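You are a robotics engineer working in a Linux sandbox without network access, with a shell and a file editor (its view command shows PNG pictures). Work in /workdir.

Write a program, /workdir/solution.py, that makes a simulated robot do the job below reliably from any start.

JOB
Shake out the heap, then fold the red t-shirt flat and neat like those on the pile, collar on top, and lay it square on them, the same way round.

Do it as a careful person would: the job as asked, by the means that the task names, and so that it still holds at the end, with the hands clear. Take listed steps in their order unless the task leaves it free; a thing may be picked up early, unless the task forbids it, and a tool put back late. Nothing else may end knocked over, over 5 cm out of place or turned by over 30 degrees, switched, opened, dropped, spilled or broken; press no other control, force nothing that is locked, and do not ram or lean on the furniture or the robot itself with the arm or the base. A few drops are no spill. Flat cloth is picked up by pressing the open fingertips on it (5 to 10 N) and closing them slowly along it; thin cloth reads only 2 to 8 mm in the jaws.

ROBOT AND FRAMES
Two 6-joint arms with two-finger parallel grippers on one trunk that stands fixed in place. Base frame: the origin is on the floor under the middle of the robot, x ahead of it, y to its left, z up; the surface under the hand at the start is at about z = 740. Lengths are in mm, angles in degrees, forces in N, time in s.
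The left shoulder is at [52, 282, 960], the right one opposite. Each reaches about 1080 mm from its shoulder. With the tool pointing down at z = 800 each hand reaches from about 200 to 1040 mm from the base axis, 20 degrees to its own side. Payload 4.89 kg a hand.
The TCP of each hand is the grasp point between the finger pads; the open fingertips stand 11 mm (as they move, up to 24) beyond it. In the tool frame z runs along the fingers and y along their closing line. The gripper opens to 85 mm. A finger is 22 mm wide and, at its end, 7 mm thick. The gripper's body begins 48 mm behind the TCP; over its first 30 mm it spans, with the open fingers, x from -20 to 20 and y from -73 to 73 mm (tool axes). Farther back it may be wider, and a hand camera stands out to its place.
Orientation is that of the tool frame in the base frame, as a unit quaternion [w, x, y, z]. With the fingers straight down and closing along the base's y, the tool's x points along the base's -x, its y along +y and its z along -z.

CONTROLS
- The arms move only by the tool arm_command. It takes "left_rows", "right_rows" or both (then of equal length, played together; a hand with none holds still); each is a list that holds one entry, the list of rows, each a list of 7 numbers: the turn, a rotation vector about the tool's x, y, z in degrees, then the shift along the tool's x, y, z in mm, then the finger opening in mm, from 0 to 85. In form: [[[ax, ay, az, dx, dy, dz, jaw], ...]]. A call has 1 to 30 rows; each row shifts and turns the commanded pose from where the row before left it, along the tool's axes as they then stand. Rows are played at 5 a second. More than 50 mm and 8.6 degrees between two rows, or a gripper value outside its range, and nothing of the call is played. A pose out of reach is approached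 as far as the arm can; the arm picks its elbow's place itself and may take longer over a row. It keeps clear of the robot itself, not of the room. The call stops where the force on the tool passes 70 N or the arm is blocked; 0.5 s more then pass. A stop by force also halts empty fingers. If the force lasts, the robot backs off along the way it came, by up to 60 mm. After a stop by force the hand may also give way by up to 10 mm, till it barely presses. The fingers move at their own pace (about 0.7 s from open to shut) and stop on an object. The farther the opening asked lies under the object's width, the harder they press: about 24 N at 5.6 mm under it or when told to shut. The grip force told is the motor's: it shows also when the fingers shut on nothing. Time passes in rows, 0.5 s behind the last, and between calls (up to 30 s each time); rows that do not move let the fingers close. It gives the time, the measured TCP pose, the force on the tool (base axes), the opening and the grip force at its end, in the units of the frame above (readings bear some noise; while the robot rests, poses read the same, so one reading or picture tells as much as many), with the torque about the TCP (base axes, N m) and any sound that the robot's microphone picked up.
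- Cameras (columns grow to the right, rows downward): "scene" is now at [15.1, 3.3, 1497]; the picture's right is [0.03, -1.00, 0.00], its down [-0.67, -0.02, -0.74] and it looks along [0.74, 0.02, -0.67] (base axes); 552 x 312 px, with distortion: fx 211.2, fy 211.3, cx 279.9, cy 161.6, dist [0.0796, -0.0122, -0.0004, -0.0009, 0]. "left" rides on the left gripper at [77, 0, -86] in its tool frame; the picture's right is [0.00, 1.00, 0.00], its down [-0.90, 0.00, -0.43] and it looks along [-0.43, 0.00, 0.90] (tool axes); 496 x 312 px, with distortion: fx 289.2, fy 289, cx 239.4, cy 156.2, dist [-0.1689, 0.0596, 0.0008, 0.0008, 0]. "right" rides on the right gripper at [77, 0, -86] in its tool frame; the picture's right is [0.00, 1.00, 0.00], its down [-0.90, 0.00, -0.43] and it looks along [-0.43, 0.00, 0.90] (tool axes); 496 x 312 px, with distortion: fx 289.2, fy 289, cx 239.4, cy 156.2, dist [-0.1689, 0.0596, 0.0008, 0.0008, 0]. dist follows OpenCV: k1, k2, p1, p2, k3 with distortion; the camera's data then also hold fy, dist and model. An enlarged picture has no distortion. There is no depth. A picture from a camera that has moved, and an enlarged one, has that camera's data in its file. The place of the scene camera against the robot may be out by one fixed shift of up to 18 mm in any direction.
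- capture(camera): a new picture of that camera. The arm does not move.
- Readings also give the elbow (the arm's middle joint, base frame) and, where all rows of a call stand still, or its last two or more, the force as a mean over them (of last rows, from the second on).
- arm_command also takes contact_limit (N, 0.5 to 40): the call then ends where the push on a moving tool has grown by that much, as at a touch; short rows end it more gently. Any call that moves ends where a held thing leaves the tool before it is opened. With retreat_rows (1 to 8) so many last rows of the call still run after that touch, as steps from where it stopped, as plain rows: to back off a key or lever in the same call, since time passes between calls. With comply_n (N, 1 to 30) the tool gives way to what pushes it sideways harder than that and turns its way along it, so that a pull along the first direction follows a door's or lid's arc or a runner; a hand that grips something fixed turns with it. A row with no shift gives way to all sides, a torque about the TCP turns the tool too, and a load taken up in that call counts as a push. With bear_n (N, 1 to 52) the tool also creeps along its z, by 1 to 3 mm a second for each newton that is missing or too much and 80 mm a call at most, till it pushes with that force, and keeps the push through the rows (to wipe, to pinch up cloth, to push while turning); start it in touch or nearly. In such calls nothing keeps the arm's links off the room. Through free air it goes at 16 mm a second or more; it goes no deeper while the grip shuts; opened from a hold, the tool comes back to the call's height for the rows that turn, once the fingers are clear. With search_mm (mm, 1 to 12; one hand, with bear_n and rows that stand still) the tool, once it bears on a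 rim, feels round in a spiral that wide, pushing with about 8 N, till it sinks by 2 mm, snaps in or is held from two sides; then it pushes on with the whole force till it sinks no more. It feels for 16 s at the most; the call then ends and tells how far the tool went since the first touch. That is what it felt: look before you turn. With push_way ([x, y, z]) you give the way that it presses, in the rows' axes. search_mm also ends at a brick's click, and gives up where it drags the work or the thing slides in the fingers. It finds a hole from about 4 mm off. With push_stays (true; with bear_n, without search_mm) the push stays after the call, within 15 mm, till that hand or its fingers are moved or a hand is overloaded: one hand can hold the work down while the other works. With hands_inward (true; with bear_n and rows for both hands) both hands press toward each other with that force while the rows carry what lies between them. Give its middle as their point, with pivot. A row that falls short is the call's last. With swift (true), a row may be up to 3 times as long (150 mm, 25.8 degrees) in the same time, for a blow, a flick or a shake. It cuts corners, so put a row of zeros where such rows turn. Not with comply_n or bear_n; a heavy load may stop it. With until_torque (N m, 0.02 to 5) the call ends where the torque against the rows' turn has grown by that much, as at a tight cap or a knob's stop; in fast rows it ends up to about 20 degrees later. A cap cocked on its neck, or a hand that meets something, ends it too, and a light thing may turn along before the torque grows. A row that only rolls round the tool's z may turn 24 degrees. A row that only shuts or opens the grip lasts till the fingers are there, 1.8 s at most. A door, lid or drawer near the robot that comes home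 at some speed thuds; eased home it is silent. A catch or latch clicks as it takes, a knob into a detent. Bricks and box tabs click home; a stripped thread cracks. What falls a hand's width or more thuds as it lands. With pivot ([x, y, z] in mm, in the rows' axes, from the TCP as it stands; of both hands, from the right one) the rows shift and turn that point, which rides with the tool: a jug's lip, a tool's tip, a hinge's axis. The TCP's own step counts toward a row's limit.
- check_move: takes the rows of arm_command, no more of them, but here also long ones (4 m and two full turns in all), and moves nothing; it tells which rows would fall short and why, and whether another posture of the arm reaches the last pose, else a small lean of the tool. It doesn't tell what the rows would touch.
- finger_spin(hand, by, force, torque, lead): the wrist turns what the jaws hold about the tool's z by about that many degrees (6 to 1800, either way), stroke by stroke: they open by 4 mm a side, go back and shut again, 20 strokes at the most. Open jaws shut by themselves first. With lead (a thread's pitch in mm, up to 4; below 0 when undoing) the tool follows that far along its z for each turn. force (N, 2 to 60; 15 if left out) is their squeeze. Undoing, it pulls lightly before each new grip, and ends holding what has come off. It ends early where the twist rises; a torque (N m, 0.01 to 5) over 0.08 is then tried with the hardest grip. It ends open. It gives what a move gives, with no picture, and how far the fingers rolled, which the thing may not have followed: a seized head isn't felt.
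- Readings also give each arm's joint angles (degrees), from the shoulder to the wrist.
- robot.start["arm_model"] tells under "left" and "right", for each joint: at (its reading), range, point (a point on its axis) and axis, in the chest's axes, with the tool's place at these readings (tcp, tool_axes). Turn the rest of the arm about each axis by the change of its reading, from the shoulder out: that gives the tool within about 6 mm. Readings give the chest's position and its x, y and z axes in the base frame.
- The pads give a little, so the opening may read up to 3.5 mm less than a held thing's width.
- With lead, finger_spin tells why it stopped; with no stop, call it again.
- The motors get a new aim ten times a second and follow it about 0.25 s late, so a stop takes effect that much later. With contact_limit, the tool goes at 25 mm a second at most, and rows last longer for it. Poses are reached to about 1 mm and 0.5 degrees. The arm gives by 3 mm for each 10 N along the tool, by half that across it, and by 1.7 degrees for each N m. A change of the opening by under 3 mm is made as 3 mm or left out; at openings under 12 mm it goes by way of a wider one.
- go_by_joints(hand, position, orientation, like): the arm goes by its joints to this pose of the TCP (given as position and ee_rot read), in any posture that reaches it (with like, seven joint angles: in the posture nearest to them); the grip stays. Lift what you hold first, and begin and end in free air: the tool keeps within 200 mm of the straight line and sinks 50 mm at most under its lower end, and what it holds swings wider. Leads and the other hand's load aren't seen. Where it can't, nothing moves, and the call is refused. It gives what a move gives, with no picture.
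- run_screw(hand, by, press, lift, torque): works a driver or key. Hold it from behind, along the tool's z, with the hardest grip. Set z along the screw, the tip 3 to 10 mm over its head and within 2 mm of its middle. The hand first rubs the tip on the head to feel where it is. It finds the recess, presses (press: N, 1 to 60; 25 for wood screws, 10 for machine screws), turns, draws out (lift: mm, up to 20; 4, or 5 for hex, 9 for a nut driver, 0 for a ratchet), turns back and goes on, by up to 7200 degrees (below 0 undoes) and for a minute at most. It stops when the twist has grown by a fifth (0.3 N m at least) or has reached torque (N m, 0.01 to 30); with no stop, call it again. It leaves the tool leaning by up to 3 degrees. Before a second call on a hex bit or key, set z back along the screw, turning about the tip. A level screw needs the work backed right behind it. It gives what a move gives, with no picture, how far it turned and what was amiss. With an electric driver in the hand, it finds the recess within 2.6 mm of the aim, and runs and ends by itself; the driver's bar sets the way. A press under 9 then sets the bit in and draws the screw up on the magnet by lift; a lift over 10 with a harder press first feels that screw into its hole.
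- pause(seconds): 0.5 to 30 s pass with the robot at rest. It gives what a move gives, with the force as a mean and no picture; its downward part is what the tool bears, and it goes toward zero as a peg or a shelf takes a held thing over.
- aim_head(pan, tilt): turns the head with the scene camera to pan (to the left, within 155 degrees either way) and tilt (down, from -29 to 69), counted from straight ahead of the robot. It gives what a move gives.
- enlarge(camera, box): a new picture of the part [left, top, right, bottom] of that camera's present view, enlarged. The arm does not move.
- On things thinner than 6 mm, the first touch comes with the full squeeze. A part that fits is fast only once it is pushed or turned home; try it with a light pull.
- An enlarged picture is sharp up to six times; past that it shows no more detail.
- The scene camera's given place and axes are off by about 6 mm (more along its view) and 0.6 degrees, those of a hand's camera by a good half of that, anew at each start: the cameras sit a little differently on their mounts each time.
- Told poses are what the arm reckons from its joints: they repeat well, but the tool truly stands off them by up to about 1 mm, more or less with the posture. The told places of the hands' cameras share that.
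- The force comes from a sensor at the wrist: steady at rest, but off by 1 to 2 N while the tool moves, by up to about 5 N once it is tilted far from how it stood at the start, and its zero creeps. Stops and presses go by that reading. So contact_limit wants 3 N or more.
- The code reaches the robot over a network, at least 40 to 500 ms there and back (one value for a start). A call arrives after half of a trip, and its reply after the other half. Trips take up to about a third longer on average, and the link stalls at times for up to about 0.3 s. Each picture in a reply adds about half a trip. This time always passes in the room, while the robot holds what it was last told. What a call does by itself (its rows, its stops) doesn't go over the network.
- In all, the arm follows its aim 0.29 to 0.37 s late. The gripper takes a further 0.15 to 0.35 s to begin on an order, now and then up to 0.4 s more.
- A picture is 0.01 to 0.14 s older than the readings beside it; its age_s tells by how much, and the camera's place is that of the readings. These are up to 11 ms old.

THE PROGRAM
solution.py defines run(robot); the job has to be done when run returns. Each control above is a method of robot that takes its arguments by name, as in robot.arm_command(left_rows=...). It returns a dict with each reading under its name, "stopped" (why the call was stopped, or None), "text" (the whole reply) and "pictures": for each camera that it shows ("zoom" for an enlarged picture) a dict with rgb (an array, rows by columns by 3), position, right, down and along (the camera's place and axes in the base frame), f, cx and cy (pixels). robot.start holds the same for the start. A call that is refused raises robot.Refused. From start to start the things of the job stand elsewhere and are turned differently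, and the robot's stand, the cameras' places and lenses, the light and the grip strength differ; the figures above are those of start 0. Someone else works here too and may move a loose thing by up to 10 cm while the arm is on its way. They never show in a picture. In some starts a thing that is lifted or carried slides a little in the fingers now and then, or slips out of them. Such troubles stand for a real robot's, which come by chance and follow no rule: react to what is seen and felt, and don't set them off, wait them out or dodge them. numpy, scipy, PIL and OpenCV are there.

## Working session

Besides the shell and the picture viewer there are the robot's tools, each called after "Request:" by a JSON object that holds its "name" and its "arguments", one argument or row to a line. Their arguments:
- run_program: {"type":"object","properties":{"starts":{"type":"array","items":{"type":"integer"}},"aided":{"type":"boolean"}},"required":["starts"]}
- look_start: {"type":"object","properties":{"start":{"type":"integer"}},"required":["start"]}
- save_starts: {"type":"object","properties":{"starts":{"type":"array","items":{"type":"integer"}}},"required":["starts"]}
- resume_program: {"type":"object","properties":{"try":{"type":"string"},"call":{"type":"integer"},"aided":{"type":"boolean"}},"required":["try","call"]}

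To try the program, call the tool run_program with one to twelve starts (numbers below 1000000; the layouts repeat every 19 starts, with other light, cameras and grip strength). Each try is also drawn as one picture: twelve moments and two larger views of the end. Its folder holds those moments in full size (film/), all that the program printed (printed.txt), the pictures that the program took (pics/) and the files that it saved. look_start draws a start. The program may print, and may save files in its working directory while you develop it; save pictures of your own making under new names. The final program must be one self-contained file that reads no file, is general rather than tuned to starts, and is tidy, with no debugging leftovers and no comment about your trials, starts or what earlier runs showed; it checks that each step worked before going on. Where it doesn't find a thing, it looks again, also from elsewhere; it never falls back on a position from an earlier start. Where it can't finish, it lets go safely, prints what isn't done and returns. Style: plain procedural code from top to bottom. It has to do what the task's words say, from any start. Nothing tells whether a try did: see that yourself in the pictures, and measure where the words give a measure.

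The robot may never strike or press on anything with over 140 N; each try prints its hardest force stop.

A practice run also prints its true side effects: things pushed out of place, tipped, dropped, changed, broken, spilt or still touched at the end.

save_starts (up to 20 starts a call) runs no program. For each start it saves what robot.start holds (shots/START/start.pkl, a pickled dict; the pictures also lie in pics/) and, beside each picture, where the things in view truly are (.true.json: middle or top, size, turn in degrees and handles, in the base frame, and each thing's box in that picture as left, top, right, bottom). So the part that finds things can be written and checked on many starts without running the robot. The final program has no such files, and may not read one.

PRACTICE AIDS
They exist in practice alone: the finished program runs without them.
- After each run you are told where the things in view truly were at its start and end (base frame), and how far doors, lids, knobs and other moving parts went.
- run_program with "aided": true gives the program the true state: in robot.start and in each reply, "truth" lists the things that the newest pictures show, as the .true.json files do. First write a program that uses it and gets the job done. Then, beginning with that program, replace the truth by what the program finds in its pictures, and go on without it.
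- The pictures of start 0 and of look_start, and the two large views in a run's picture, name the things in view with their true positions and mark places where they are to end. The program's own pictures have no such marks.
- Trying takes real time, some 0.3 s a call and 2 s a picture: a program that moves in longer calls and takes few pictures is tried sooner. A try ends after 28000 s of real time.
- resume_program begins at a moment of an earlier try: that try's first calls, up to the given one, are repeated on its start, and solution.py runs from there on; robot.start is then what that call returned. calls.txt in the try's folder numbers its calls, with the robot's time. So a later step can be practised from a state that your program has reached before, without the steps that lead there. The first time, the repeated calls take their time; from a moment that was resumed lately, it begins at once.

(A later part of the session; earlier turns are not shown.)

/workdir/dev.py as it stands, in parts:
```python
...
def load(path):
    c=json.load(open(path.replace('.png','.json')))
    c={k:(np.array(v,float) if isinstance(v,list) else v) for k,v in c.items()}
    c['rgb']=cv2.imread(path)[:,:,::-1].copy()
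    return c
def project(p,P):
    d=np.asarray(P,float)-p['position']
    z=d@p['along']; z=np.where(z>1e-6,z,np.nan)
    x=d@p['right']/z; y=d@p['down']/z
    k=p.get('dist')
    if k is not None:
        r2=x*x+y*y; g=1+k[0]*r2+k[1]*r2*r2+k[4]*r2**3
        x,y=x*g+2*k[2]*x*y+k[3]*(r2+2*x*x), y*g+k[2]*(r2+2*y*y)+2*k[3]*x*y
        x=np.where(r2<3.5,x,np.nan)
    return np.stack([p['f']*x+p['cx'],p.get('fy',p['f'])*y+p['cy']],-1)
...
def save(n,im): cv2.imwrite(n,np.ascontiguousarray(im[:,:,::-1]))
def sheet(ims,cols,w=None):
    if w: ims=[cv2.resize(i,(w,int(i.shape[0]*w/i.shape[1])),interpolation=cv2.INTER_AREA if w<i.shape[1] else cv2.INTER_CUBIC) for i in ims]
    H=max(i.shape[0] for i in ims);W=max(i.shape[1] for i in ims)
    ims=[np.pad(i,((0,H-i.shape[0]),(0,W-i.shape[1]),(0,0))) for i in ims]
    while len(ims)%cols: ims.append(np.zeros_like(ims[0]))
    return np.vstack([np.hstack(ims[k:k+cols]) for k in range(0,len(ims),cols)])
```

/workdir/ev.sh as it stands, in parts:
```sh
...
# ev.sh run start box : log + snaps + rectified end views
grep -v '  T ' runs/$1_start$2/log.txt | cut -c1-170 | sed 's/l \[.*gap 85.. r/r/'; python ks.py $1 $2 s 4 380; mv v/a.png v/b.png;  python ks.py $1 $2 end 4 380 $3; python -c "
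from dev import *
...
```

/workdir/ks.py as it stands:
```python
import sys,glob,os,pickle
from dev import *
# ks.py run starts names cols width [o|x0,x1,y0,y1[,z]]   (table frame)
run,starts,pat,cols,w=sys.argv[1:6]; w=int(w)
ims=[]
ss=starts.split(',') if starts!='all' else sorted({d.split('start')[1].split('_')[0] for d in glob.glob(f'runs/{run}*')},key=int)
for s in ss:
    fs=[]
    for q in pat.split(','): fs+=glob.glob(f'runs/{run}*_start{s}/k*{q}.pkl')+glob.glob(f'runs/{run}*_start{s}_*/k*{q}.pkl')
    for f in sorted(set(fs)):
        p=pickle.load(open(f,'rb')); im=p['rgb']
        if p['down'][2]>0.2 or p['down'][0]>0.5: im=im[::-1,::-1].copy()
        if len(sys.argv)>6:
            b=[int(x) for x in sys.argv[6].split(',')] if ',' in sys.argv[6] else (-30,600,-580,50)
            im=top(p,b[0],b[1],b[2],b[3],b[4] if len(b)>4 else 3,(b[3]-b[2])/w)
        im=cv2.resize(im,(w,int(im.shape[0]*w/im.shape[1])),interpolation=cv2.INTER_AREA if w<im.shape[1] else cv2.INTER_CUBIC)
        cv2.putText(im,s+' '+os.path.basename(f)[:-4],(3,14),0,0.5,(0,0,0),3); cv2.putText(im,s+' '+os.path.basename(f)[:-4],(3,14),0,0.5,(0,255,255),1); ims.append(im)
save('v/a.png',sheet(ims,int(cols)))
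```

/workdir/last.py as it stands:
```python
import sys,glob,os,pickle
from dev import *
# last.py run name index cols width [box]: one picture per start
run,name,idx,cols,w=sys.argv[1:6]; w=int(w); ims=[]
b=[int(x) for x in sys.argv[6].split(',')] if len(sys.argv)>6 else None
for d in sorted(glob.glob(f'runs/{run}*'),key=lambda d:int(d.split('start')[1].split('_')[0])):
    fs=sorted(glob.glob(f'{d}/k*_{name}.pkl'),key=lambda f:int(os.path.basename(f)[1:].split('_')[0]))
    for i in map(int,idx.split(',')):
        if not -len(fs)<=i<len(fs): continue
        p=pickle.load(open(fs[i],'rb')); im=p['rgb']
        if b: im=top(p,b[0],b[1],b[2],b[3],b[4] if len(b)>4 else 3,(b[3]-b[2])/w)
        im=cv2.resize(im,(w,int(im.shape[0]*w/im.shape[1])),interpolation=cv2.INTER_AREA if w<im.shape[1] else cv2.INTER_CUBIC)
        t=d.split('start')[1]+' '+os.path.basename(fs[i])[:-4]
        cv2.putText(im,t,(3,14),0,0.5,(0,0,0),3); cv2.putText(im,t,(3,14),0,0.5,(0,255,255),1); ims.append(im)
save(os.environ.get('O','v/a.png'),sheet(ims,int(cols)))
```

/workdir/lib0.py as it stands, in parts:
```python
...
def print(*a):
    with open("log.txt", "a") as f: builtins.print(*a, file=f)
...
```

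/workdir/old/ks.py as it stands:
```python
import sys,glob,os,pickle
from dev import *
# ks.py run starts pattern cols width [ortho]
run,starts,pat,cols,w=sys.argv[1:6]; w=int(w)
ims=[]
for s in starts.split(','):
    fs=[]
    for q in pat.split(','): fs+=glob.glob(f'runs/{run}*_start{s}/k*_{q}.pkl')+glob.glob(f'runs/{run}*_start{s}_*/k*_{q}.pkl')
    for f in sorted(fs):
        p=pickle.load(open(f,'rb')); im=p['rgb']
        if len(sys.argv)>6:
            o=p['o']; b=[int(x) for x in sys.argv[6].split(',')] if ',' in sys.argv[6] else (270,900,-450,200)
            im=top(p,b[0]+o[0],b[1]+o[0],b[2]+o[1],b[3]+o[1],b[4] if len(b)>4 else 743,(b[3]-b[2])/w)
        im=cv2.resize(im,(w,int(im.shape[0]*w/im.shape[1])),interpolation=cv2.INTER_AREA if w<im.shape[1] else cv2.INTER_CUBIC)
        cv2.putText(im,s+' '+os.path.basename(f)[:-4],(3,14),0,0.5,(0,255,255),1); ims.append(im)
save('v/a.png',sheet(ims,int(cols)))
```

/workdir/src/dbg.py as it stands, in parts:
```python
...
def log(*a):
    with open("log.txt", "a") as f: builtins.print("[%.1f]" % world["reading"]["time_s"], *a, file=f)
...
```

```bash
cd /workdir; cat > endv.py <<'E'
import sys,glob,os,pickle,re
from dev import *
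# endv.py run idx[,idx] cols [starts]: pictures on the pile, in the pile's frame
run,idx,cols=sys.argv[1:4]; ims=[]; S=float(os.environ.get('S',1.0))
only=sys.argv[4].split(',') if len(sys.argv)>4 else None
def unit(a): return np.array([np.cos(np.radians(a)),np.sin(np.radians(a))])
for d in sorted(glob.glob(f'runs/{run}*'),key=lambda d:int(d.split('start')[1].split('_')[0])):
    if only and d.split('start')[1].split('_')[0] not in only: continue
    fs=sorted(glob.glob(f'{d}/k*_end.pkl'),key=lambda f:int(os.path.basename(f)[1:].split('_')[0]))
    ls=[l for l in open(d+'/log.txt') if "pile {" in l]
    if not ls: continue
    l=ls[-1]; n=[float(x) for x in re.findall(r'-?\d+\.\d*',l.split('pile')[1])]
    mid,h,L,W=np.array(n[:2]),n[2],n[3],n[4]
    ps=[(f,pickle.load(open(f,'rb'))) for f in fs]
    ps=[(f,p) for f,p in ps if p['position'][2]>280 and 'dist' in p]
    done=set()
    for i in map(int,idx.split(',')):
        if not -len(ps)<=i<len(ps) or i%len(ps) in done: continue
        done.add(i%len(ps))
        f,p=ps[i]
        a,b=np.meshgrid(np.arange(150,-150,-S),np.arange(130,-130,-S),indexing='ij')
        P=mid+a[...,None]*unit(h)+b[...,None]*unit(h+90)
        uv=np.nan_to_num(project(p,np.concatenate([P,np.full(a.shape+(1,),56.)],-1)),nan=-10).astype(np.float32)
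        im=cv2.remap(p['rgb'],uv[...,0],uv[...,1],cv2.INTER_CUBIC)
        cv2.rectangle(im,(int((130-W/2)/S),int((150-L/2)/S)),(int((130+W/2)/S),int((150+L/2)/S)),(0,255,0),1)
        t=d.split('start')[1]+' '+os.path.basename(f)[:-4]
        cv2.putText(im,t,(3,14),0,0.5,(0,0,0),3); cv2.putText(im,t,(3,14),0,0.5,(0,255,255),1); ims.append(im)
save(os.environ.get('O','v/a.png'),sheet(ims,int(cols)))
E
python endv.py 017 0,-1 6; python -c "
from PIL import Image; print(Image.open('v/a.png').size)"
```

```text
(1560, 900)
```

View /workdir/v/a.png

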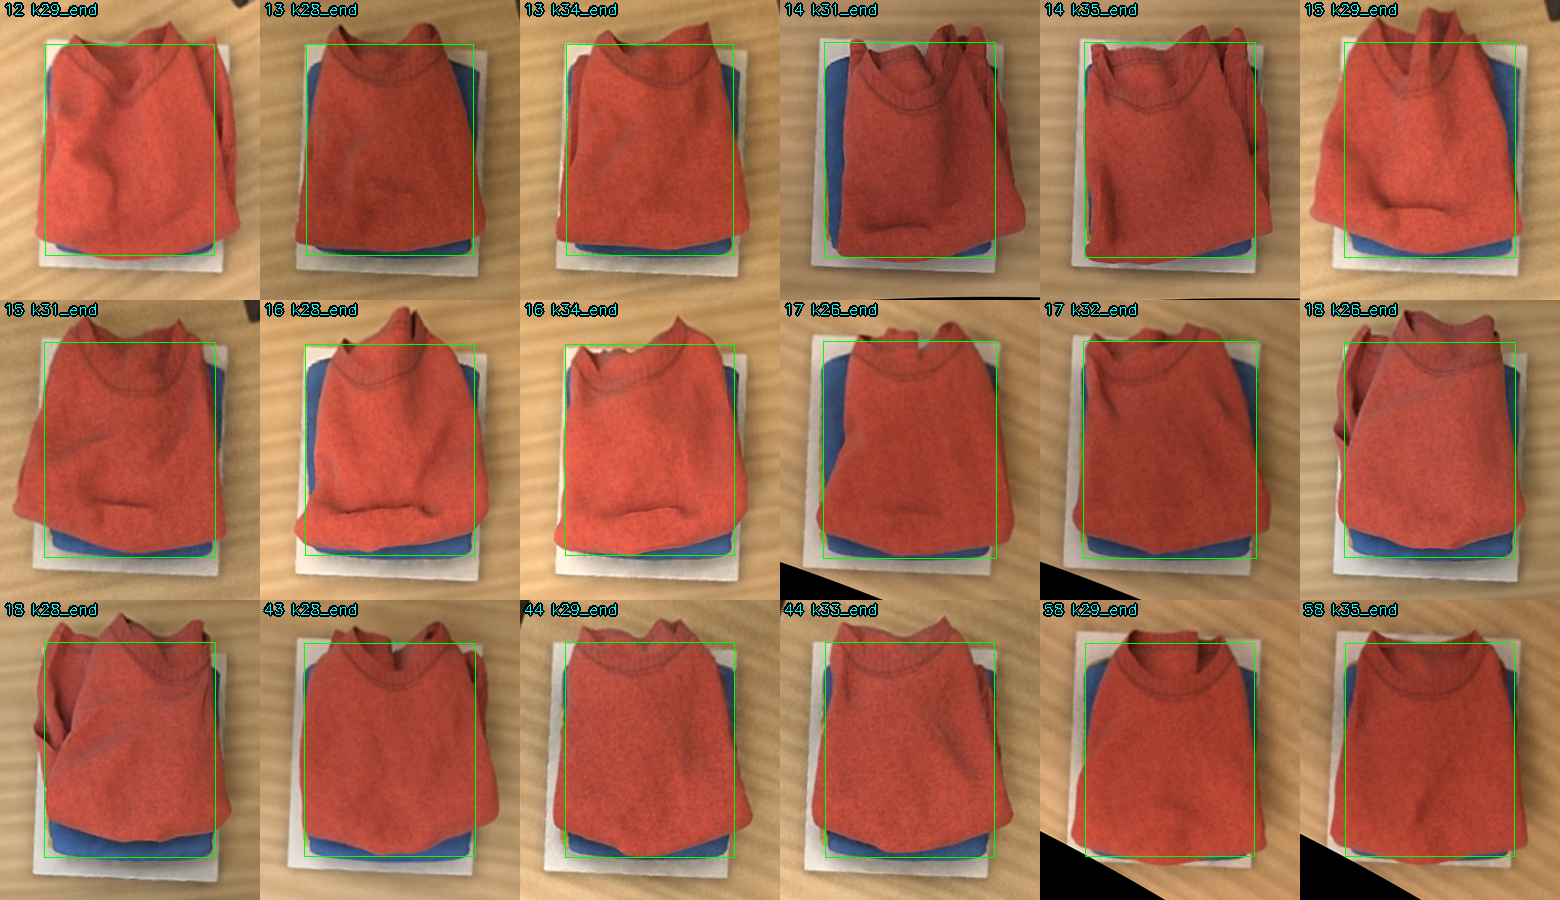

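```bash
cd /workdir; O=v/a.png python last.py 017 side -1 6 300 10,520,-400,-20; O=v/b.png python last.py 017 half 0 6 300 180,520,-360,-40; ls runs/017_start47 runs/017_start105; tail -5 runs/017_start47/log.txt; tail -5 runs/017_start105/log.txt
```

```text
runs/017_start105:
calls.txt
film
film.png
k01_table.pkl
k02_pile.pkl
k03_pile.pkl
k04_over.pkl
k05_hover.pkl
k06_over.pkl
k07_hover.pkl
k08_hover.pkl
k09_over.pkl
k10_hover.pkl
k11_hover.pkl
k12_over.pkl
k13_hover.pkl
k14_hover.pkl
k15_over.pkl
k16_zoom.pkl
k17_hover.pkl
k18_side.pkl
k19_hover.pkl
k20_side.pkl
k21_hover.pkl
k22_side.pkl
k23_hover.pkl
k24_side.pkl
k25_hover.pkl
k26_hover.pkl
log.txt
pics
printed.txt
shade16.pkl
solution.py

runs/017_start47:
calls.txt
film
film.png
k01_table.pkl
k02_pile.pkl
k03_pile.pkl
k04_over.pkl
k05_hover.pkl
k06_over.pkl
k07_hover.pkl
k08_hover.pkl
k09_over.pkl
k10_hover.pkl
k11_hover.pkl
k12_over.pkl
k13_zoom.pkl
k14_hover.pkl
k15_side.pkl
k16_hover.pkl
k17_side.pkl
k18_hover.pkl
k19_side.pkl
k20_hover.pkl
k21_side.pkl
k22_hover.pkl
k23_hover.pkl
k24_half.pkl
k25_hover.pkl
log.txt
pics
printed.txt
shade13.pkl
solution.py
[178.7]       T [[406, -220, 17], [402, -172, 4], [315, -262, 17], [328, -184, 13], [423, -196, 2]] 0.23 45.0
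[193.8] laid call 95 real 1596 l [225 119 230 -79   0   0] F[-0.2  0.4 -0.2] gap 85.2 r [ 158 -696   69  -75   35   32] F[ 0.1 -1.1  4.5] gap 6.5
[193.8]       T [[278, -602, 64], [328, -675, 55], [183, -638, 67], [242, -701, 61], [321, -660, 60]] 0.22 123.0
[196.2]   !! right hand out of reach, approached as far as the arm can: row 3 (row 3: the arm would meet the robot's body; short by 24.0 mm and 0.0 degrees)
[196.2] GAVE UP the right hand didn't get to its place
[196.6]   shift [-2.  8.] 0.022
[196.6]   shift [4. 4.] 0.009
[211.1] pinched call 97 real 1520 l [  25 -214    5  -79  -18    0] F[ 3.  -0.2  6.4] gap 0.0 r [  53 -337    7  101   -3   18] F[ 1.  -0.5  7.3] gap 4.6
[211.1]       T [[47, -290, 7], [30, -256, 15], [331, -235, 25], [319, -173, 17], [444, -185, 2]] 0.52 35.0
[211.1] GAVE UP the left hand holds no cloth
```

View /workdir/v/a.png

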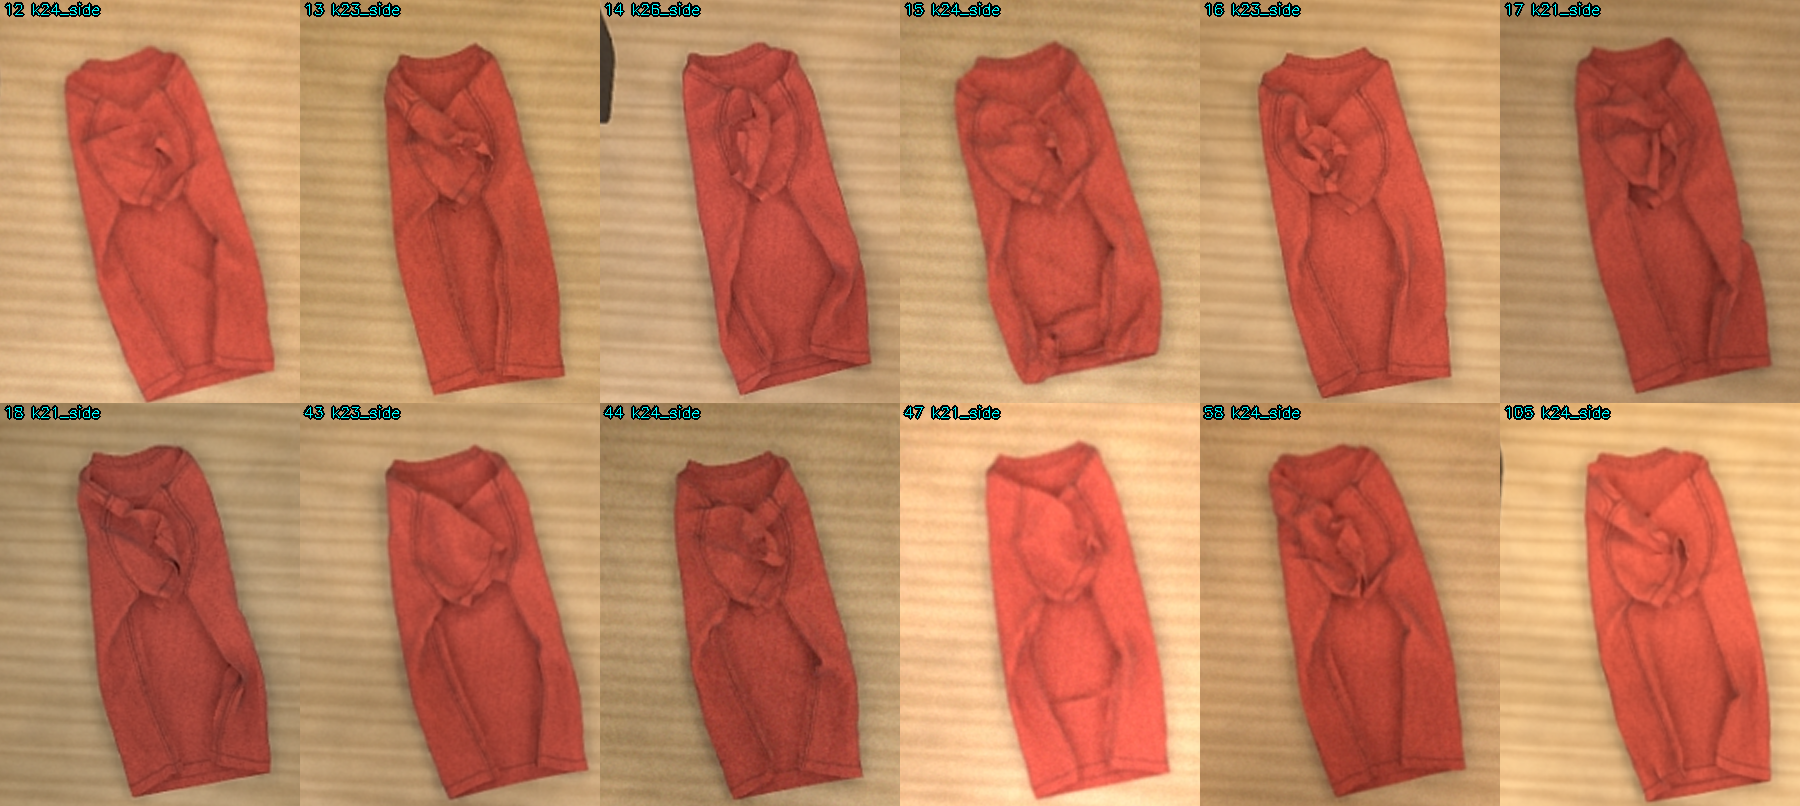

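View /workdir/v/b.png

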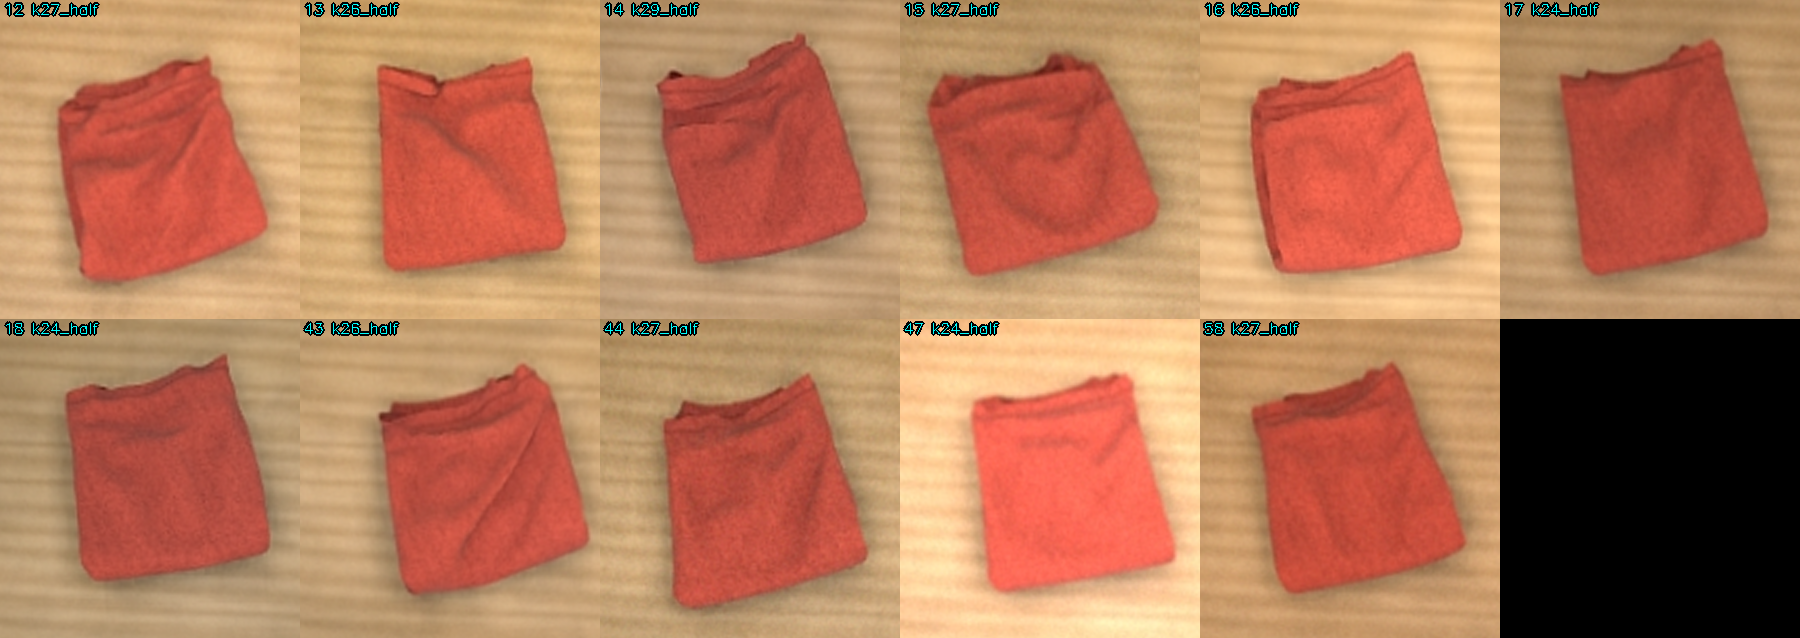

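```bash
cd /workdir; for d in runs/017*; do echo $d $(grep -A1 -E "\] (strip|halved|end) " $d/log.txt | grep " T " | awk '{print $NF}' | tr '\n' ' '); done; python - <<'E'
import pickle,glob
p=pickle.load(open(sorted(glob.glob('runs/017_start43/k*_end.pkl'))[0],'rb')); print(p['truth'])
E
python ks.py 017 13,44,105 _over,side 9 220 10,520,-440,40; python -c "
from PIL import Image; print(Image.open('v/a.png').size)"; ls runs/017_start43/film
```

```text
runs/017_start105 35.0
runs/017_start12 33.0 55.0 109.0
runs/017_start13 39.0 44.0 97.0 96.0 91.0 91.0
runs/017_start14 38.0 45.0 101.0 91.0 92.0
runs/017_start15 42.0 43.0 109.0 108.0
runs/017_start16 36.0 44.0 102.0 97.0 97.0 96.0
runs/017_start17 41.0 39.0 100.0 95.0 92.0 92.0
runs/017_start18 36.0 38.0 96.0 94.0
runs/017_start43 45.0 49.0 94.0
runs/017_start44 34.0 44.0 93.0 96.0 91.0
runs/017_start47 36.0 39.0
runs/017_start58 38.0 40.0 95.0 96.0 90.0 91.0
{'name': 'red t-shirt', 'centre': [513.0, -791.0, 808.0], 'corners': [[426.0, -716.0, 809.0], [456.0, -891.0, 810.0], [618.0, -855.0, 806.0], [631.0, -718.0, 798.0]], 'top_z': 834.0, 'own_corners': [[631.0, -718.0, 798.0], [610.0, -841.0, 791.0], [479.0, -752.0, 809.0], [540.0, -806.0, 811.0]], 'lies_open': 0.25, 'neck': [615.0, -765.0, 792.0]}
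(1980, 696)
00_0s.png
01_19s.png
02_43s.png
03_57s.png
04_74s.png
05_93s.png
06_112s.png
07_134s.png
08_160s.png
09_179s.png
10_215s.png
11_243s.png
```

```bash
cd /workdir; O=v/b.png python last.py 017 side 1 6 300 10,520,-440,40; python -c "
from PIL import Image; print(Image.open('v/b.png').size)"
```

```text
(1800, 638)
```

View /workdir/v/b.png

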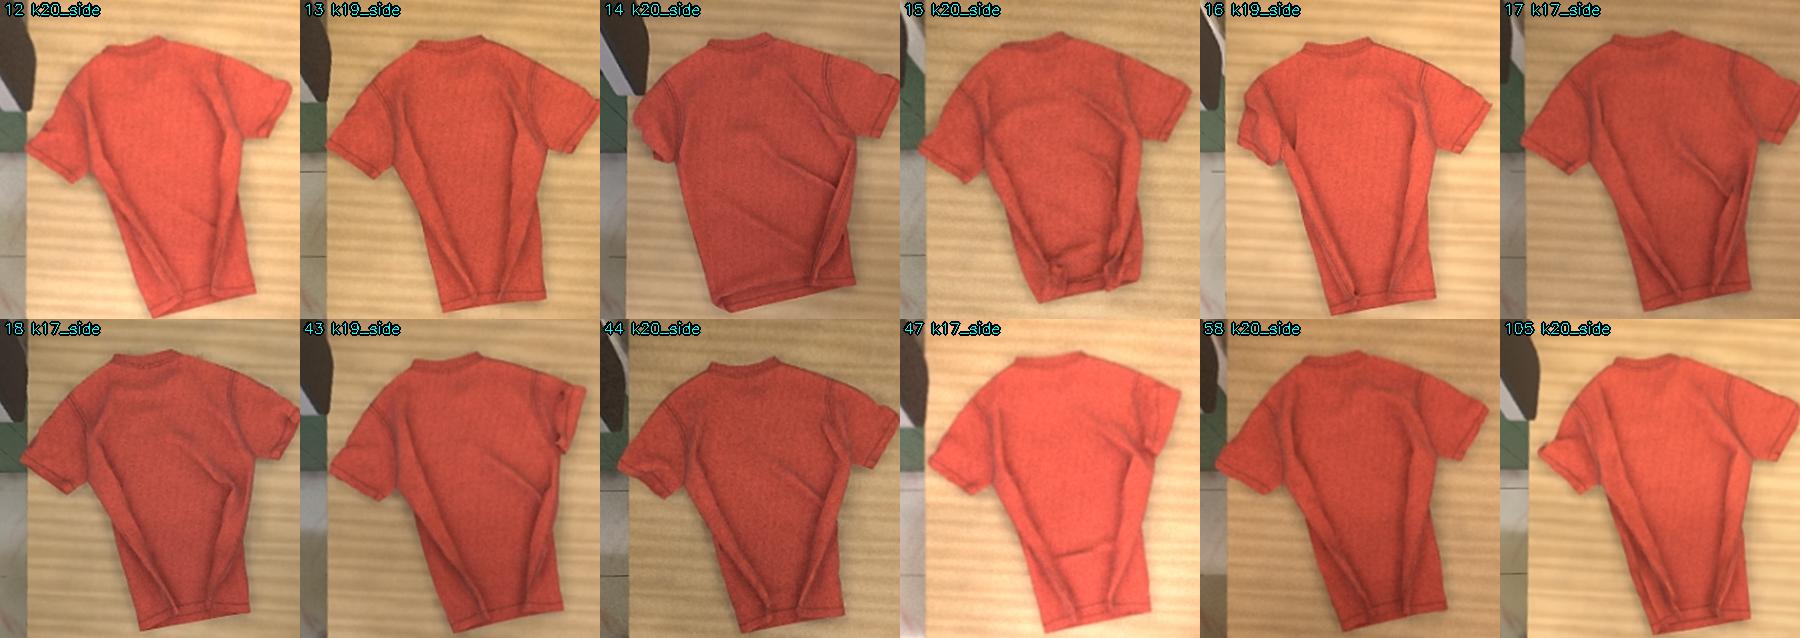

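```bash
cd /workdir; for s in 13 44 47; do sed -n '/spread/,$p' runs/017_start$s/log.txt | grep -E " T |pinched|laid|strip|halved|end call" | sed -e 's/call.*real [0-9]*//' -e 's/F\[[^]]*\]//g' | cut -c1-140 | paste - - | cut -c1-230; done; python - <<'E'
import json
print(json.load(open('shots/0/pics/000_scene.true.json')) if 0 else '')
import glob
f=glob.glob('shots/0/**/*scene*.true.json',recursive=True)[0]
for t in json.load(open(f)) if isinstance(json.load(open(f)),list) else json.load(open(f))['things']: print(t)
E
```

```text
[128.4]       T [[69, -423, 18], [29, -118, 14], [329, 13, 13], [416, -437, 13], [463, -191, 2]] 0.97 23.0	[135.9] pinched  l [173 120 230 -79   0   0]  gap 85.2 r [  81 -416    3   11   -6   -1]  gap 2.4
[135.9]       T [[61, -421, 13], [23, -130, 13], [323, 12, 12], [416, -437, 13], [460, -192, 2]] 0.96 23.0	[138.4] laid  l [174 119 230 -79   0   0]  gap 85.2 r [  56 -291   16   11    4  -20]  gap 2.4
[138.4]       T [[36, -293, 24], [23, -129, 13], [323, 12, 12], [360, -436, 15], [457, -198, 8]] 0.85 32.0	[150.2] pinched  l [174 120 230 -79   0   0]  gap 85.2 r [  34 -124    2    9    0    0]  gap 2.4
[150.2]       T [[39, -275, 16], [21, -126, 17], [324, 13, 12], [360, -436, 15], [457, -198, 8]] 0.85 26.0	[152.4] laid  l [174 121 230 -79   0   0]  gap 85.2 r [  50 -228   17    9   -3   20]  gap 2.4
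[152.4]       T [[38, -279, 16], [38, -236, 31], [289, -11, 14], [360, -436, 15], [455, -197, 9]] 0.75 31.0	[164.0] pinched  l [174 120 230 -79   0   0]  gap 85.2 r [ 350 -435    2   24    0    0]  gap 2.8
[164.0]       T [[40, -304, 10], [39, -242, 22], [290, -11, 14], [356, -433, 14], [451, -203, 10]] 0.76 26.0	[167.5] laid  l [174 120 230 -79   0   0]  gap 85.2 r [ 307 -190   16   24    3  -19]  gap 2.8
[167.5]       T [[45, -274, 9], [39, -242, 23], [290, -11, 14], [312, -183, 27], [454, -198, 2]] 0.62 38.0	[180.8] pinched  l [174 120 230 -79   0   0]  gap 85.2 r [292 -19   2  25   1   0]  gap 3.2
[180.8]       T [[45, -274, 9], [39, -237, 23], [293, -19, 9], [307, -168, 20], [451, -191, 2]] 0.63 33.0	[183.7] laid  l [174 120 230 -79   0   0]  gap 85.2 r [ 331 -243   15   25   -4   20]  gap 3.2
[183.7]       T [[45, -274, 9], [44, -250, 14], [332, -245, 21], [305, -176, 19], [453, -193, 2]] 0.51 40.0	[188.0] strip  l [174 120 230 -79   0   0]  gap 85.2 r [ 150 -235  500    0  -12    0]  gap 85.2
[188.0]       T [[45, -274, 9], [44, -250, 14], [328, -244, 22], [306, -172, 18], [453, -193, 2]] 0.51 39.0	[200.8] pinched  l [  36 -206    6  -80    0  -18]  gap 3.2 r [  49 -330    4  100    0    0]  gap 3.6
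[200.8]       T [[37, -283, 27], [27, -243, 16], [318, -245, 22], [295, -172, 18], [444, -193, 2]] 0.5 39.0	[205.5] laid  l [ 413 -142   15  -80    8  -19]  gap 3.2 r [ 430 -266   13  100  -10   -2]  gap 3.6
[205.5]       T [[437, -217, 27], [415, -176, 32], [325, -245, 14], [300, -169, 16], [444, -194, 3]] 0.25 46.0	[210.6] halved  l [174 120 229 -80   0  -1]  gap 85.2 r [ 151 -235  500    0  -12    0]  gap 85.2
[210.6]       T [[441, -215, 5], [440, -182, 8], [322, -246, 14], [296, -171, 17], [439, -194, 2]] 0.25 44.0	[218.7] pinched  l [174 120 229 -80   0   0]  gap 85.2 r [ 256 -228    8   99    1    0]  gap 8.0
[218.7]       T [[423, -222, 4], [424, -188, 8], [304, -250, 11], [282, -174, 14], [424, -200, 2]] 0.24 41.0	[234.1] laid  l [174 120 229 -80   0   0]  gap 85.2 r [ 215 -701   70 -103   29   -7]  gap 6.8
[234.1]       T [[389, -718, 67], [393, -761, 71], [272, -680, 64], [251, -758, 62], [388, -741, 65]] 0.22 116.0	[239.1] end  l [174 120 229 -80   0   0]  gap 85.2 r [ 190 -718  330    0   -2    0]  gap 85.2
[239.1]       T [[390, -716, 64], [393, -763, 71], [272, -680, 66], [251, -758, 63], [390, -743, 62]] 0.24 97.0	[252.1] pinched  l [174 120 229 -80   0   0]  gap 85.2 r [ 336 -795   54  -13    0    0]  gap 2.8
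[252.1]       T [[390, -718, 62], [392, -769, 73], [275, -685, 65], [253, -764, 64], [390, -758, 69]] 0.24 102.0	[257.4] end  l [174 120 229 -80   0   0]  gap 85.2 r [ 191 -719  330    0   -2    0]  gap 85.2
[257.4]       T [[390, -717, 61], [394, -765, 68], [275, -684, 65], [252, -763, 64], [391, -754, 62]] 0.24 96.0	[266.7] pinched  l [174 120 229 -80   0   0]  gap 85.2 r [ 363 -664   57  -13    0    0]  gap 4.0
[266.7]       T [[394, -706, 62], [395, -761, 66], [278, -680, 65], [253, -760, 64], [398, -735, 64]] 0.24 90.0	[272.1] end  l [174 120 229 -80   0   0]  gap 85.2 r [ 191 -717  330    0   -2    0]  gap 85.2
[272.1]       T [[393, -707, 59], [395, -763, 66], [277, -680, 66], [254, -760, 64], [396, -738, 59]] 0.25 91.0	[284.4] pinched  l [174 120 229 -80   0   0]  gap 85.2 r [ 333 -794   54  -13    0    0]  gap 3.2
[284.4]       T [[391, -711, 56], [393, -773, 67], [278, -685, 65], [254, -764, 64], [395, -752, 64]] 0.24 95.0	[289.0] end  l [174 120 229 -80   0   0]  gap 85.2 r [ 191 -719  331    0   -2    0]  gap 85.2
[289.0]       T [[391, -710, 56], [395, -769, 66], [278, -684, 65], [253, -763, 64], [394, -750, 59]] 0.24 91.0	
[144.9]       T [[79, -424, 19], [35, -117, 18], [313, 19, 7], [426, -432, 7], [460, -182, 2]] 0.97 20.0	[154.9] pinched  l [131 120 230 -82   0   0]  gap 84.7 r [  90 -420    2   12    0   -1]  gap 2.4
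[154.9]       T [[74, -424, 16], [32, -129, 18], [307, 16, 12], [426, -432, 7], [458, -182, 2]] 0.96 20.0	[158.0] laid  l [131 120 230 -82   0   0]  gap 84.7 r [  61 -293   15   12   -4  -19]  gap 2.4
[158.0]       T [[47, -291, 31], [32, -129, 18], [308, 16, 13], [371, -437, 8], [451, -193, 4]] 0.85 31.0	[172.1] pinched  l [130 120 230 -82   0   0]  gap 84.7 r [  33 -126    2   10    0    0]  gap 2.4
[172.1]       T [[49, -278, 19], [29, -128, 10], [309, 17, 14], [372, -437, 6], [451, -192, 4]] 0.85 29.0	[174.4] laid  l [130 120 230 -82   0   0]  gap 84.7 r [  52 -228   16   11   -4   20]  gap 2.4
[174.4]       T [[48, -281, 18], [49, -232, 24], [285, -7, 23], [372, -437, 6], [450, -192, 5]] 0.75 29.0	[189.1] pinched  l [130 121 230 -82   0   0]  gap 84.7 r [ 352 -434    2   26    0    0]  gap 2.4
[189.1]       T [[54, -288, 19], [54, -237, 19], [285, -7, 23], [366, -428, 9], [449, -193, 7]] 0.77 28.0	[193.0] laid  l [130 120 230 -82   0   0]  gap 84.7 r [ 303 -181   14   26    4  -20]  gap 2.4
[193.0]       T [[60, -275, 12], [54, -237, 18], [285, -6, 23], [317, -173, 20], [451, -190, 2]] 0.63 41.0	[207.9] pinched  l [130 119 231 -82   0   0]  gap 84.7 r [290 -23   2  26   0   0]  gap 3.5
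[207.9]       T [[60, -275, 12], [57, -237, 19], [290, -22, 10], [308, -171, 21], [448, -183, 2]] 0.63 33.0	[211.0] laid  l [130 119 231 -82   0   0]  gap 84.7 r [ 330 -226   14   26   -4   20]  gap 3.5
[211.0]       T [[60, -275, 12], [60, -241, 14], [331, -229, 22], [303, -185, 15], [449, -184, 2]] 0.52 35.0	[215.7] strip  l [130 120 229 -82   0   0]  gap 84.7 r [ 149 -235  499    0  -12    0]  gap 85.0
[215.7]       T [[60, -275, 12], [60, -241, 14], [324, -235, 23], [303, -182, 17], [449, -184, 2]] 0.52 34.0	[231.6] pinched  l [  30 -206    5  -78    0  -18]  gap 2.8 r [  55 -334    4  102    0    0]  gap 2.8
[231.6]       T [[44, -280, 17], [46, -244, 14], [315, -235, 23], [292, -181, 16], [441, -182, 2]] 0.52 34.0	[236.7] laid  l [ 400 -130   15  -79   17   -2]  gap 2.4 r [ 428 -256   15  102  -10   -2]  gap 2.4
[236.7]       T [[428, -202, 20], [398, -170, 8], [324, -235, 19], [295, -179, 16], [442, -182, 2]] 0.26 44.0	[242.4] halved  l [129 120 230 -78   0   0]  gap 85.0 r [ 151 -236  502    0  -12    0]  gap 85.0
[242.4]       T [[429, -207, 4], [394, -170, 15], [317, -237, 19], [289, -182, 15], [436, -183, 2]] 0.27 44.0	[251.7] pinched  l [129 120 230 -78   0   0]  gap 85.0 r [ 245 -229    8  102    1    0]  gap 4.9
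[251.7]       T [[410, -213, 4], [377, -175, 14], [297, -243, 16], [271, -187, 13], [418, -189, 2]] 0.25 46.0	[267.8] laid  l [129 120 230 -78   0   0]  gap 85.0 r [ 211 -640   71  -71   52   17]  gap 3.8
[267.8]       T [[382, -559, 55], [389, -632, 61], [254, -588, 73], [277, -651, 63], [398, -565, 51]] 0.25 93.0	[273.6] end  l [129 120 230 -78   0   0]  gap 85.0 r [ 189 -614  329    0   -2    0]  gap 84.7
[273.6]       T [[382, -559, 54], [389, -632, 60], [255, -587, 74], [278, -651, 63], [398, -565, 51]] 0.25 93.0	[283.6] pinched  l [129 120 230 -78   0   0]  gap 85.0 r [ 365 -663   56   19    0    0]  gap 2.8
[283.6]       T [[383, -563, 51], [389, -633, 57], [261, -593, 77], [282, -658, 62], [411, -577, 56]] 0.25 101.0	[289.1] end  l [129 119 230 -78   0   0]  gap 85.0 r [ 189 -615  329    0   -1   -9]  gap 85.0
[289.1]       T [[384, -566, 51], [391, -636, 59], [260, -591, 76], [280, -658, 63], [406, -577, 47]] 0.25 96.0	[302.7] pinched  l [129 120 230 -78   0   0]  gap 85.0 r [ 331 -535   56   19    0    0]  gap 4.5
[302.7]       T [[384, -566, 51], [392, -635, 58], [261, -586, 73], [281, -652, 66], [405, -562, 48]] 0.26 93.0	[308.8] end  l [129 119 230 -78   0   0]  gap 85.0 r [ 191 -614  331    0   -2    0]  gap 85.0
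[308.8]       T [[384, -566, 51], [392, -636, 58], [261, -587, 74], [280, -654, 64], [404, -563, 47]] 0.26 91.0	
[89.7]       T [[86, -417, 14], [32, -125, 7], [351, 19, 6], [433, -358, 16], [466, -187, 3]] 0.95 27.0	[97.0] pinched  l [226 119 231 -83   0   0]  gap 85.2 r [  91 -418    2   12    0    0]  gap 2.4
[97.0]       T [[79, -420, 12], [30, -134, 7], [343, 19, 6], [433, -358, 16], [465, -187, 3]] 0.94 26.0	[99.6] laid  l [226 119 231 -83   0   0]  gap 85.2 r [  65 -296   15   11    4  -20]  gap 1.9
[99.6]       T [[54, -295, 24], [30, -134, 7], [343, 19, 6], [404, -364, 16], [462, -196, 10]] 0.84 30.0	[112.3] pinched  l [226 120 230 -83   0   0]  gap 85.2 r [  31 -124    2   10    0    0]  gap 1.9
[112.3]       T [[56, -285, 22], [24, -126, 3], [343, 19, 5], [405, -364, 16], [462, -196, 10]] 0.84 28.0	[114.5] laid  l [226 120 229 -83   0   0]  gap 85.2 r [  51 -233   15   10   -4   20]  gap 1.9
[114.5]       T [[55, -290, 22], [43, -234, 15], [303, -1, 5], [405, -364, 16], [459, -195, 10]] 0.73 29.0	[126.5] pinched  l [226 120 230 -83   0   0]  gap 85.2 r [ 396 -396    4   26    1    0]  gap 3.1
[126.5]       T [[57, -306, 20], [47, -234, 14], [307, 0, 5], [406, -379, 12], [456, -206, 9]] 0.75 29.0	[129.2] laid  l [226 120 230 -83   0   0]  gap 85.2 r [ 358 -205   15   26    3  -20]  gap 3.1
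[129.2]       T [[62, -280, 13], [47, -234, 13], [307, 0, 4], [373, -184, 15], [461, -197, 2]] 0.64 34.0	[141.7] pinched  l [226 120 231 -83   0   0]  gap 85.2 r [299 -16   3  26   0   1]  gap 3.1
[141.7]       T [[62, -280, 13], [47, -230, 16], [316, -7, 5], [367, -177, 11], [457, -192, 2]] 0.65 34.0	[144.7] laid  l [226 120 231 -83   0   0]  gap 85.2 r [ 339 -242   15   25   -4   19]  gap 2.9
[144.7]       T [[62, -280, 13], [51, -237, 10], [356, -233, 19], [369, -183, 17], [458, -193, 2]] 0.52 41.0	[148.8] strip  l [226 120 230 -83   0   0]  gap 85.2 r [ 150 -235  500    0  -12    0]  gap 85.2
[148.8]       T [[62, -280, 13], [51, -237, 10], [348, -257, 31], [369, -179, 14], [458, -193, 2]] 0.53 36.0	[161.1] pinched  l [  32 -207    7  -79    0  -19]  gap 3.6 r [  62 -336    4  100    0    0]  gap 2.9
[161.1]       T [[47, -287, 15], [34, -237, 19], [338, -256, 30], [359, -179, 14], [450, -192, 2]] 0.52 36.0	[165.7] laid  l [ 413 -136   16  -79    8  -11]  gap 3.6 r [ 442 -264   15  101  -10   -2]  gap 2.9
[165.7]       T [[435, -212, 22], [433, -157, 9], [346, -255, 19], [361, -177, 11], [450, -192, 2]] 0.26 40.0	[170.5] halved  l [225 119 230 -79   0   0]  gap 85.2 r [ 150 -233  500    0  -12    0]  gap 85.2
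[170.5]       T [[432, -216, 16], [426, -163, 4], [340, -258, 19], [354, -179, 12], [444, -192, 2]] 0.26 39.0	[178.7] pinched  l [225 119 230 -79   0   0]  gap 85.2 r [ 263 -235    9  101    1    0]  gap 7.7
[178.7]       T [[406, -220, 17], [402, -172, 4], [315, -262, 17], [328, -184, 13], [423, -196, 2]] 0.23 45.0	[193.8] laid  l [225 119 230 -79   0   0]  gap 85.2 r [ 158 -696   69  -75   35   32]  gap 6.5
[193.8]       T [[278, -602, 64], [328, -675, 55], [183, -638, 67], [242, -701, 61], [321, -660, 60]] 0.22 123.0	

{'name': 'red t-shirt', 'centre': [818.0, 15.0, 772.0], 'corners': [[706.0, -44.0, 749.0], [784.0, -88.0, 742.0], [899.0, 3.0, 743.0], [855.0, 122.0, 744.0]], 'top_z': 851.0, 'own_corners': [[806.0, 93.0, 741.0], [821.0, 22.0, 741.0], [725.0, -44.0, 741.0], [885.0, 75.0, 741.0]], 'lies_open': 0.2, 'neck': [804.0, -71.0, 745.0], 'box': [262, 144, 303, 182]}
{'name': 'door', 'centre': [814.0, 599.0, 999.0], 'handles': [[744.0, 272.0, 1020.0]], 'moves': 'turns', 'axis': [0.0, 0.0, -1.0], 'pivot': [790.0, 992.0, 1000.0], 'now': 0.0, 'shut_open': [0.0, 100.0], 'box': [-27, -13, 250, 247]}
{'name': 'light switch rocker', 'centre': [884.0, -50.0, 1193.0], 'handles': [[884.0, -50.0, 1173.0]], 'moves': 'turns', 'axis': [0.0, -1.0, 0.0], 'pivot': [885.0, -50.0, 1193.0], 'now': 7.0, 'shut_open': [-7.0, 7.0], 'box': [295, 62, 308, 78]}
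```

View /workdir/runs/017_start44/film.png

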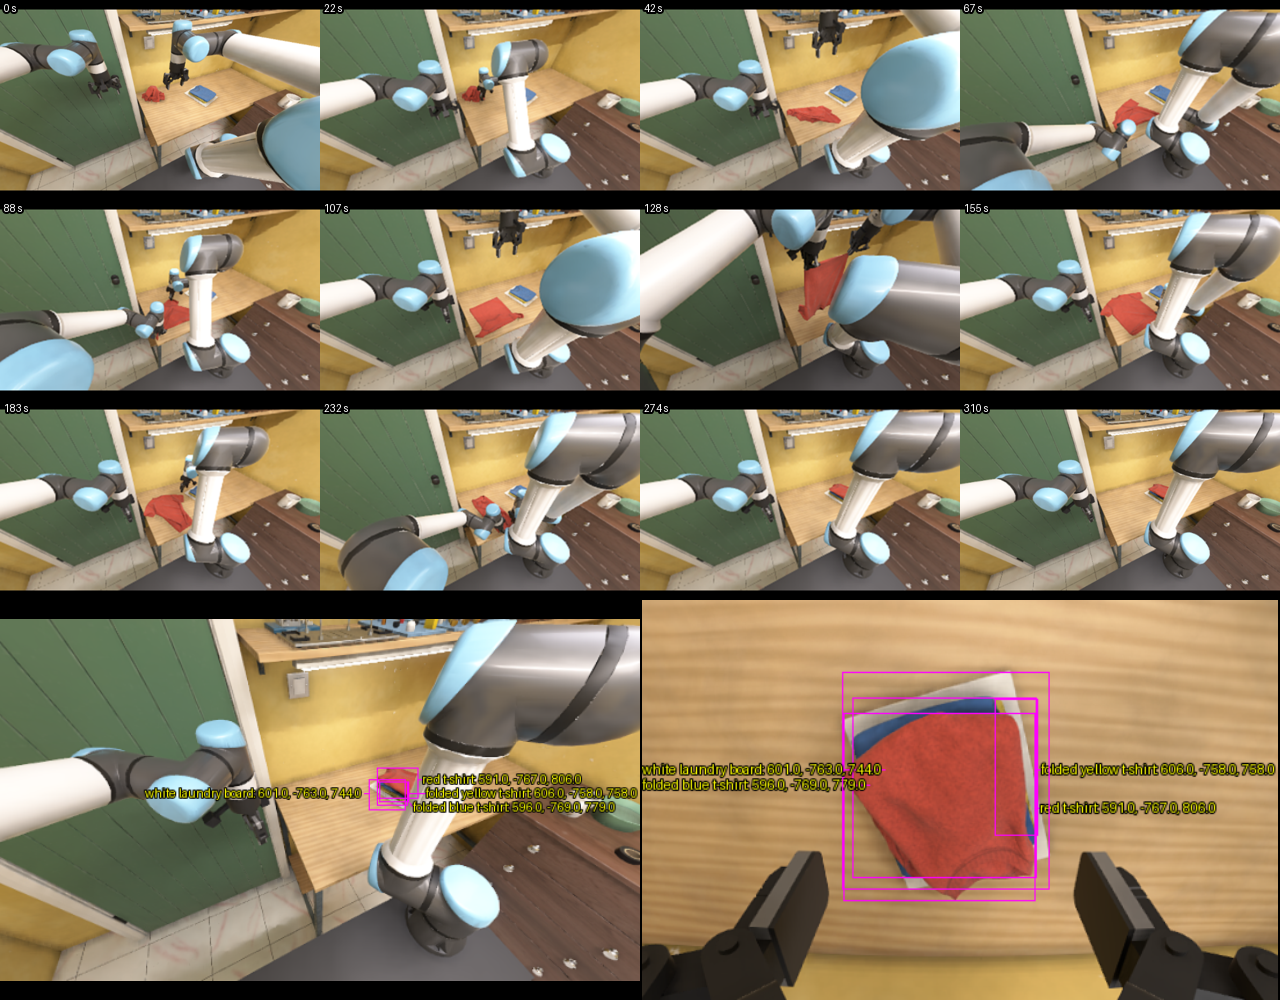

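```bash
cd /workdir; cat > shv.py <<'E'
import sys,glob,pickle
from dev import *
ims=[]
for run in sys.argv[1].split(','):
  for f in sorted(glob.glob(f'runs/{run}*/shade*.pkl')):
    fr,z,sh=pickle.load(open(f,'rb'))
    im=np.clip((sh-np.median(sh[20:90,30:130]))*400+128,0,255).astype(np.uint8)[::-1,::-1][70:]
    im=np.repeat(im[...,None],3,2).copy()
    cv2.putText(im,f.split('start')[1].replace('/shade',' ')[:-4]+(' F' if z>10 else ' B'),(3,12),0,0.4,(255,0,0),1); ims.append(im)
print(len(ims)); save('v/a.png',sheet(ims,8,200))
E
python shv.py 017
```

```text
22
```

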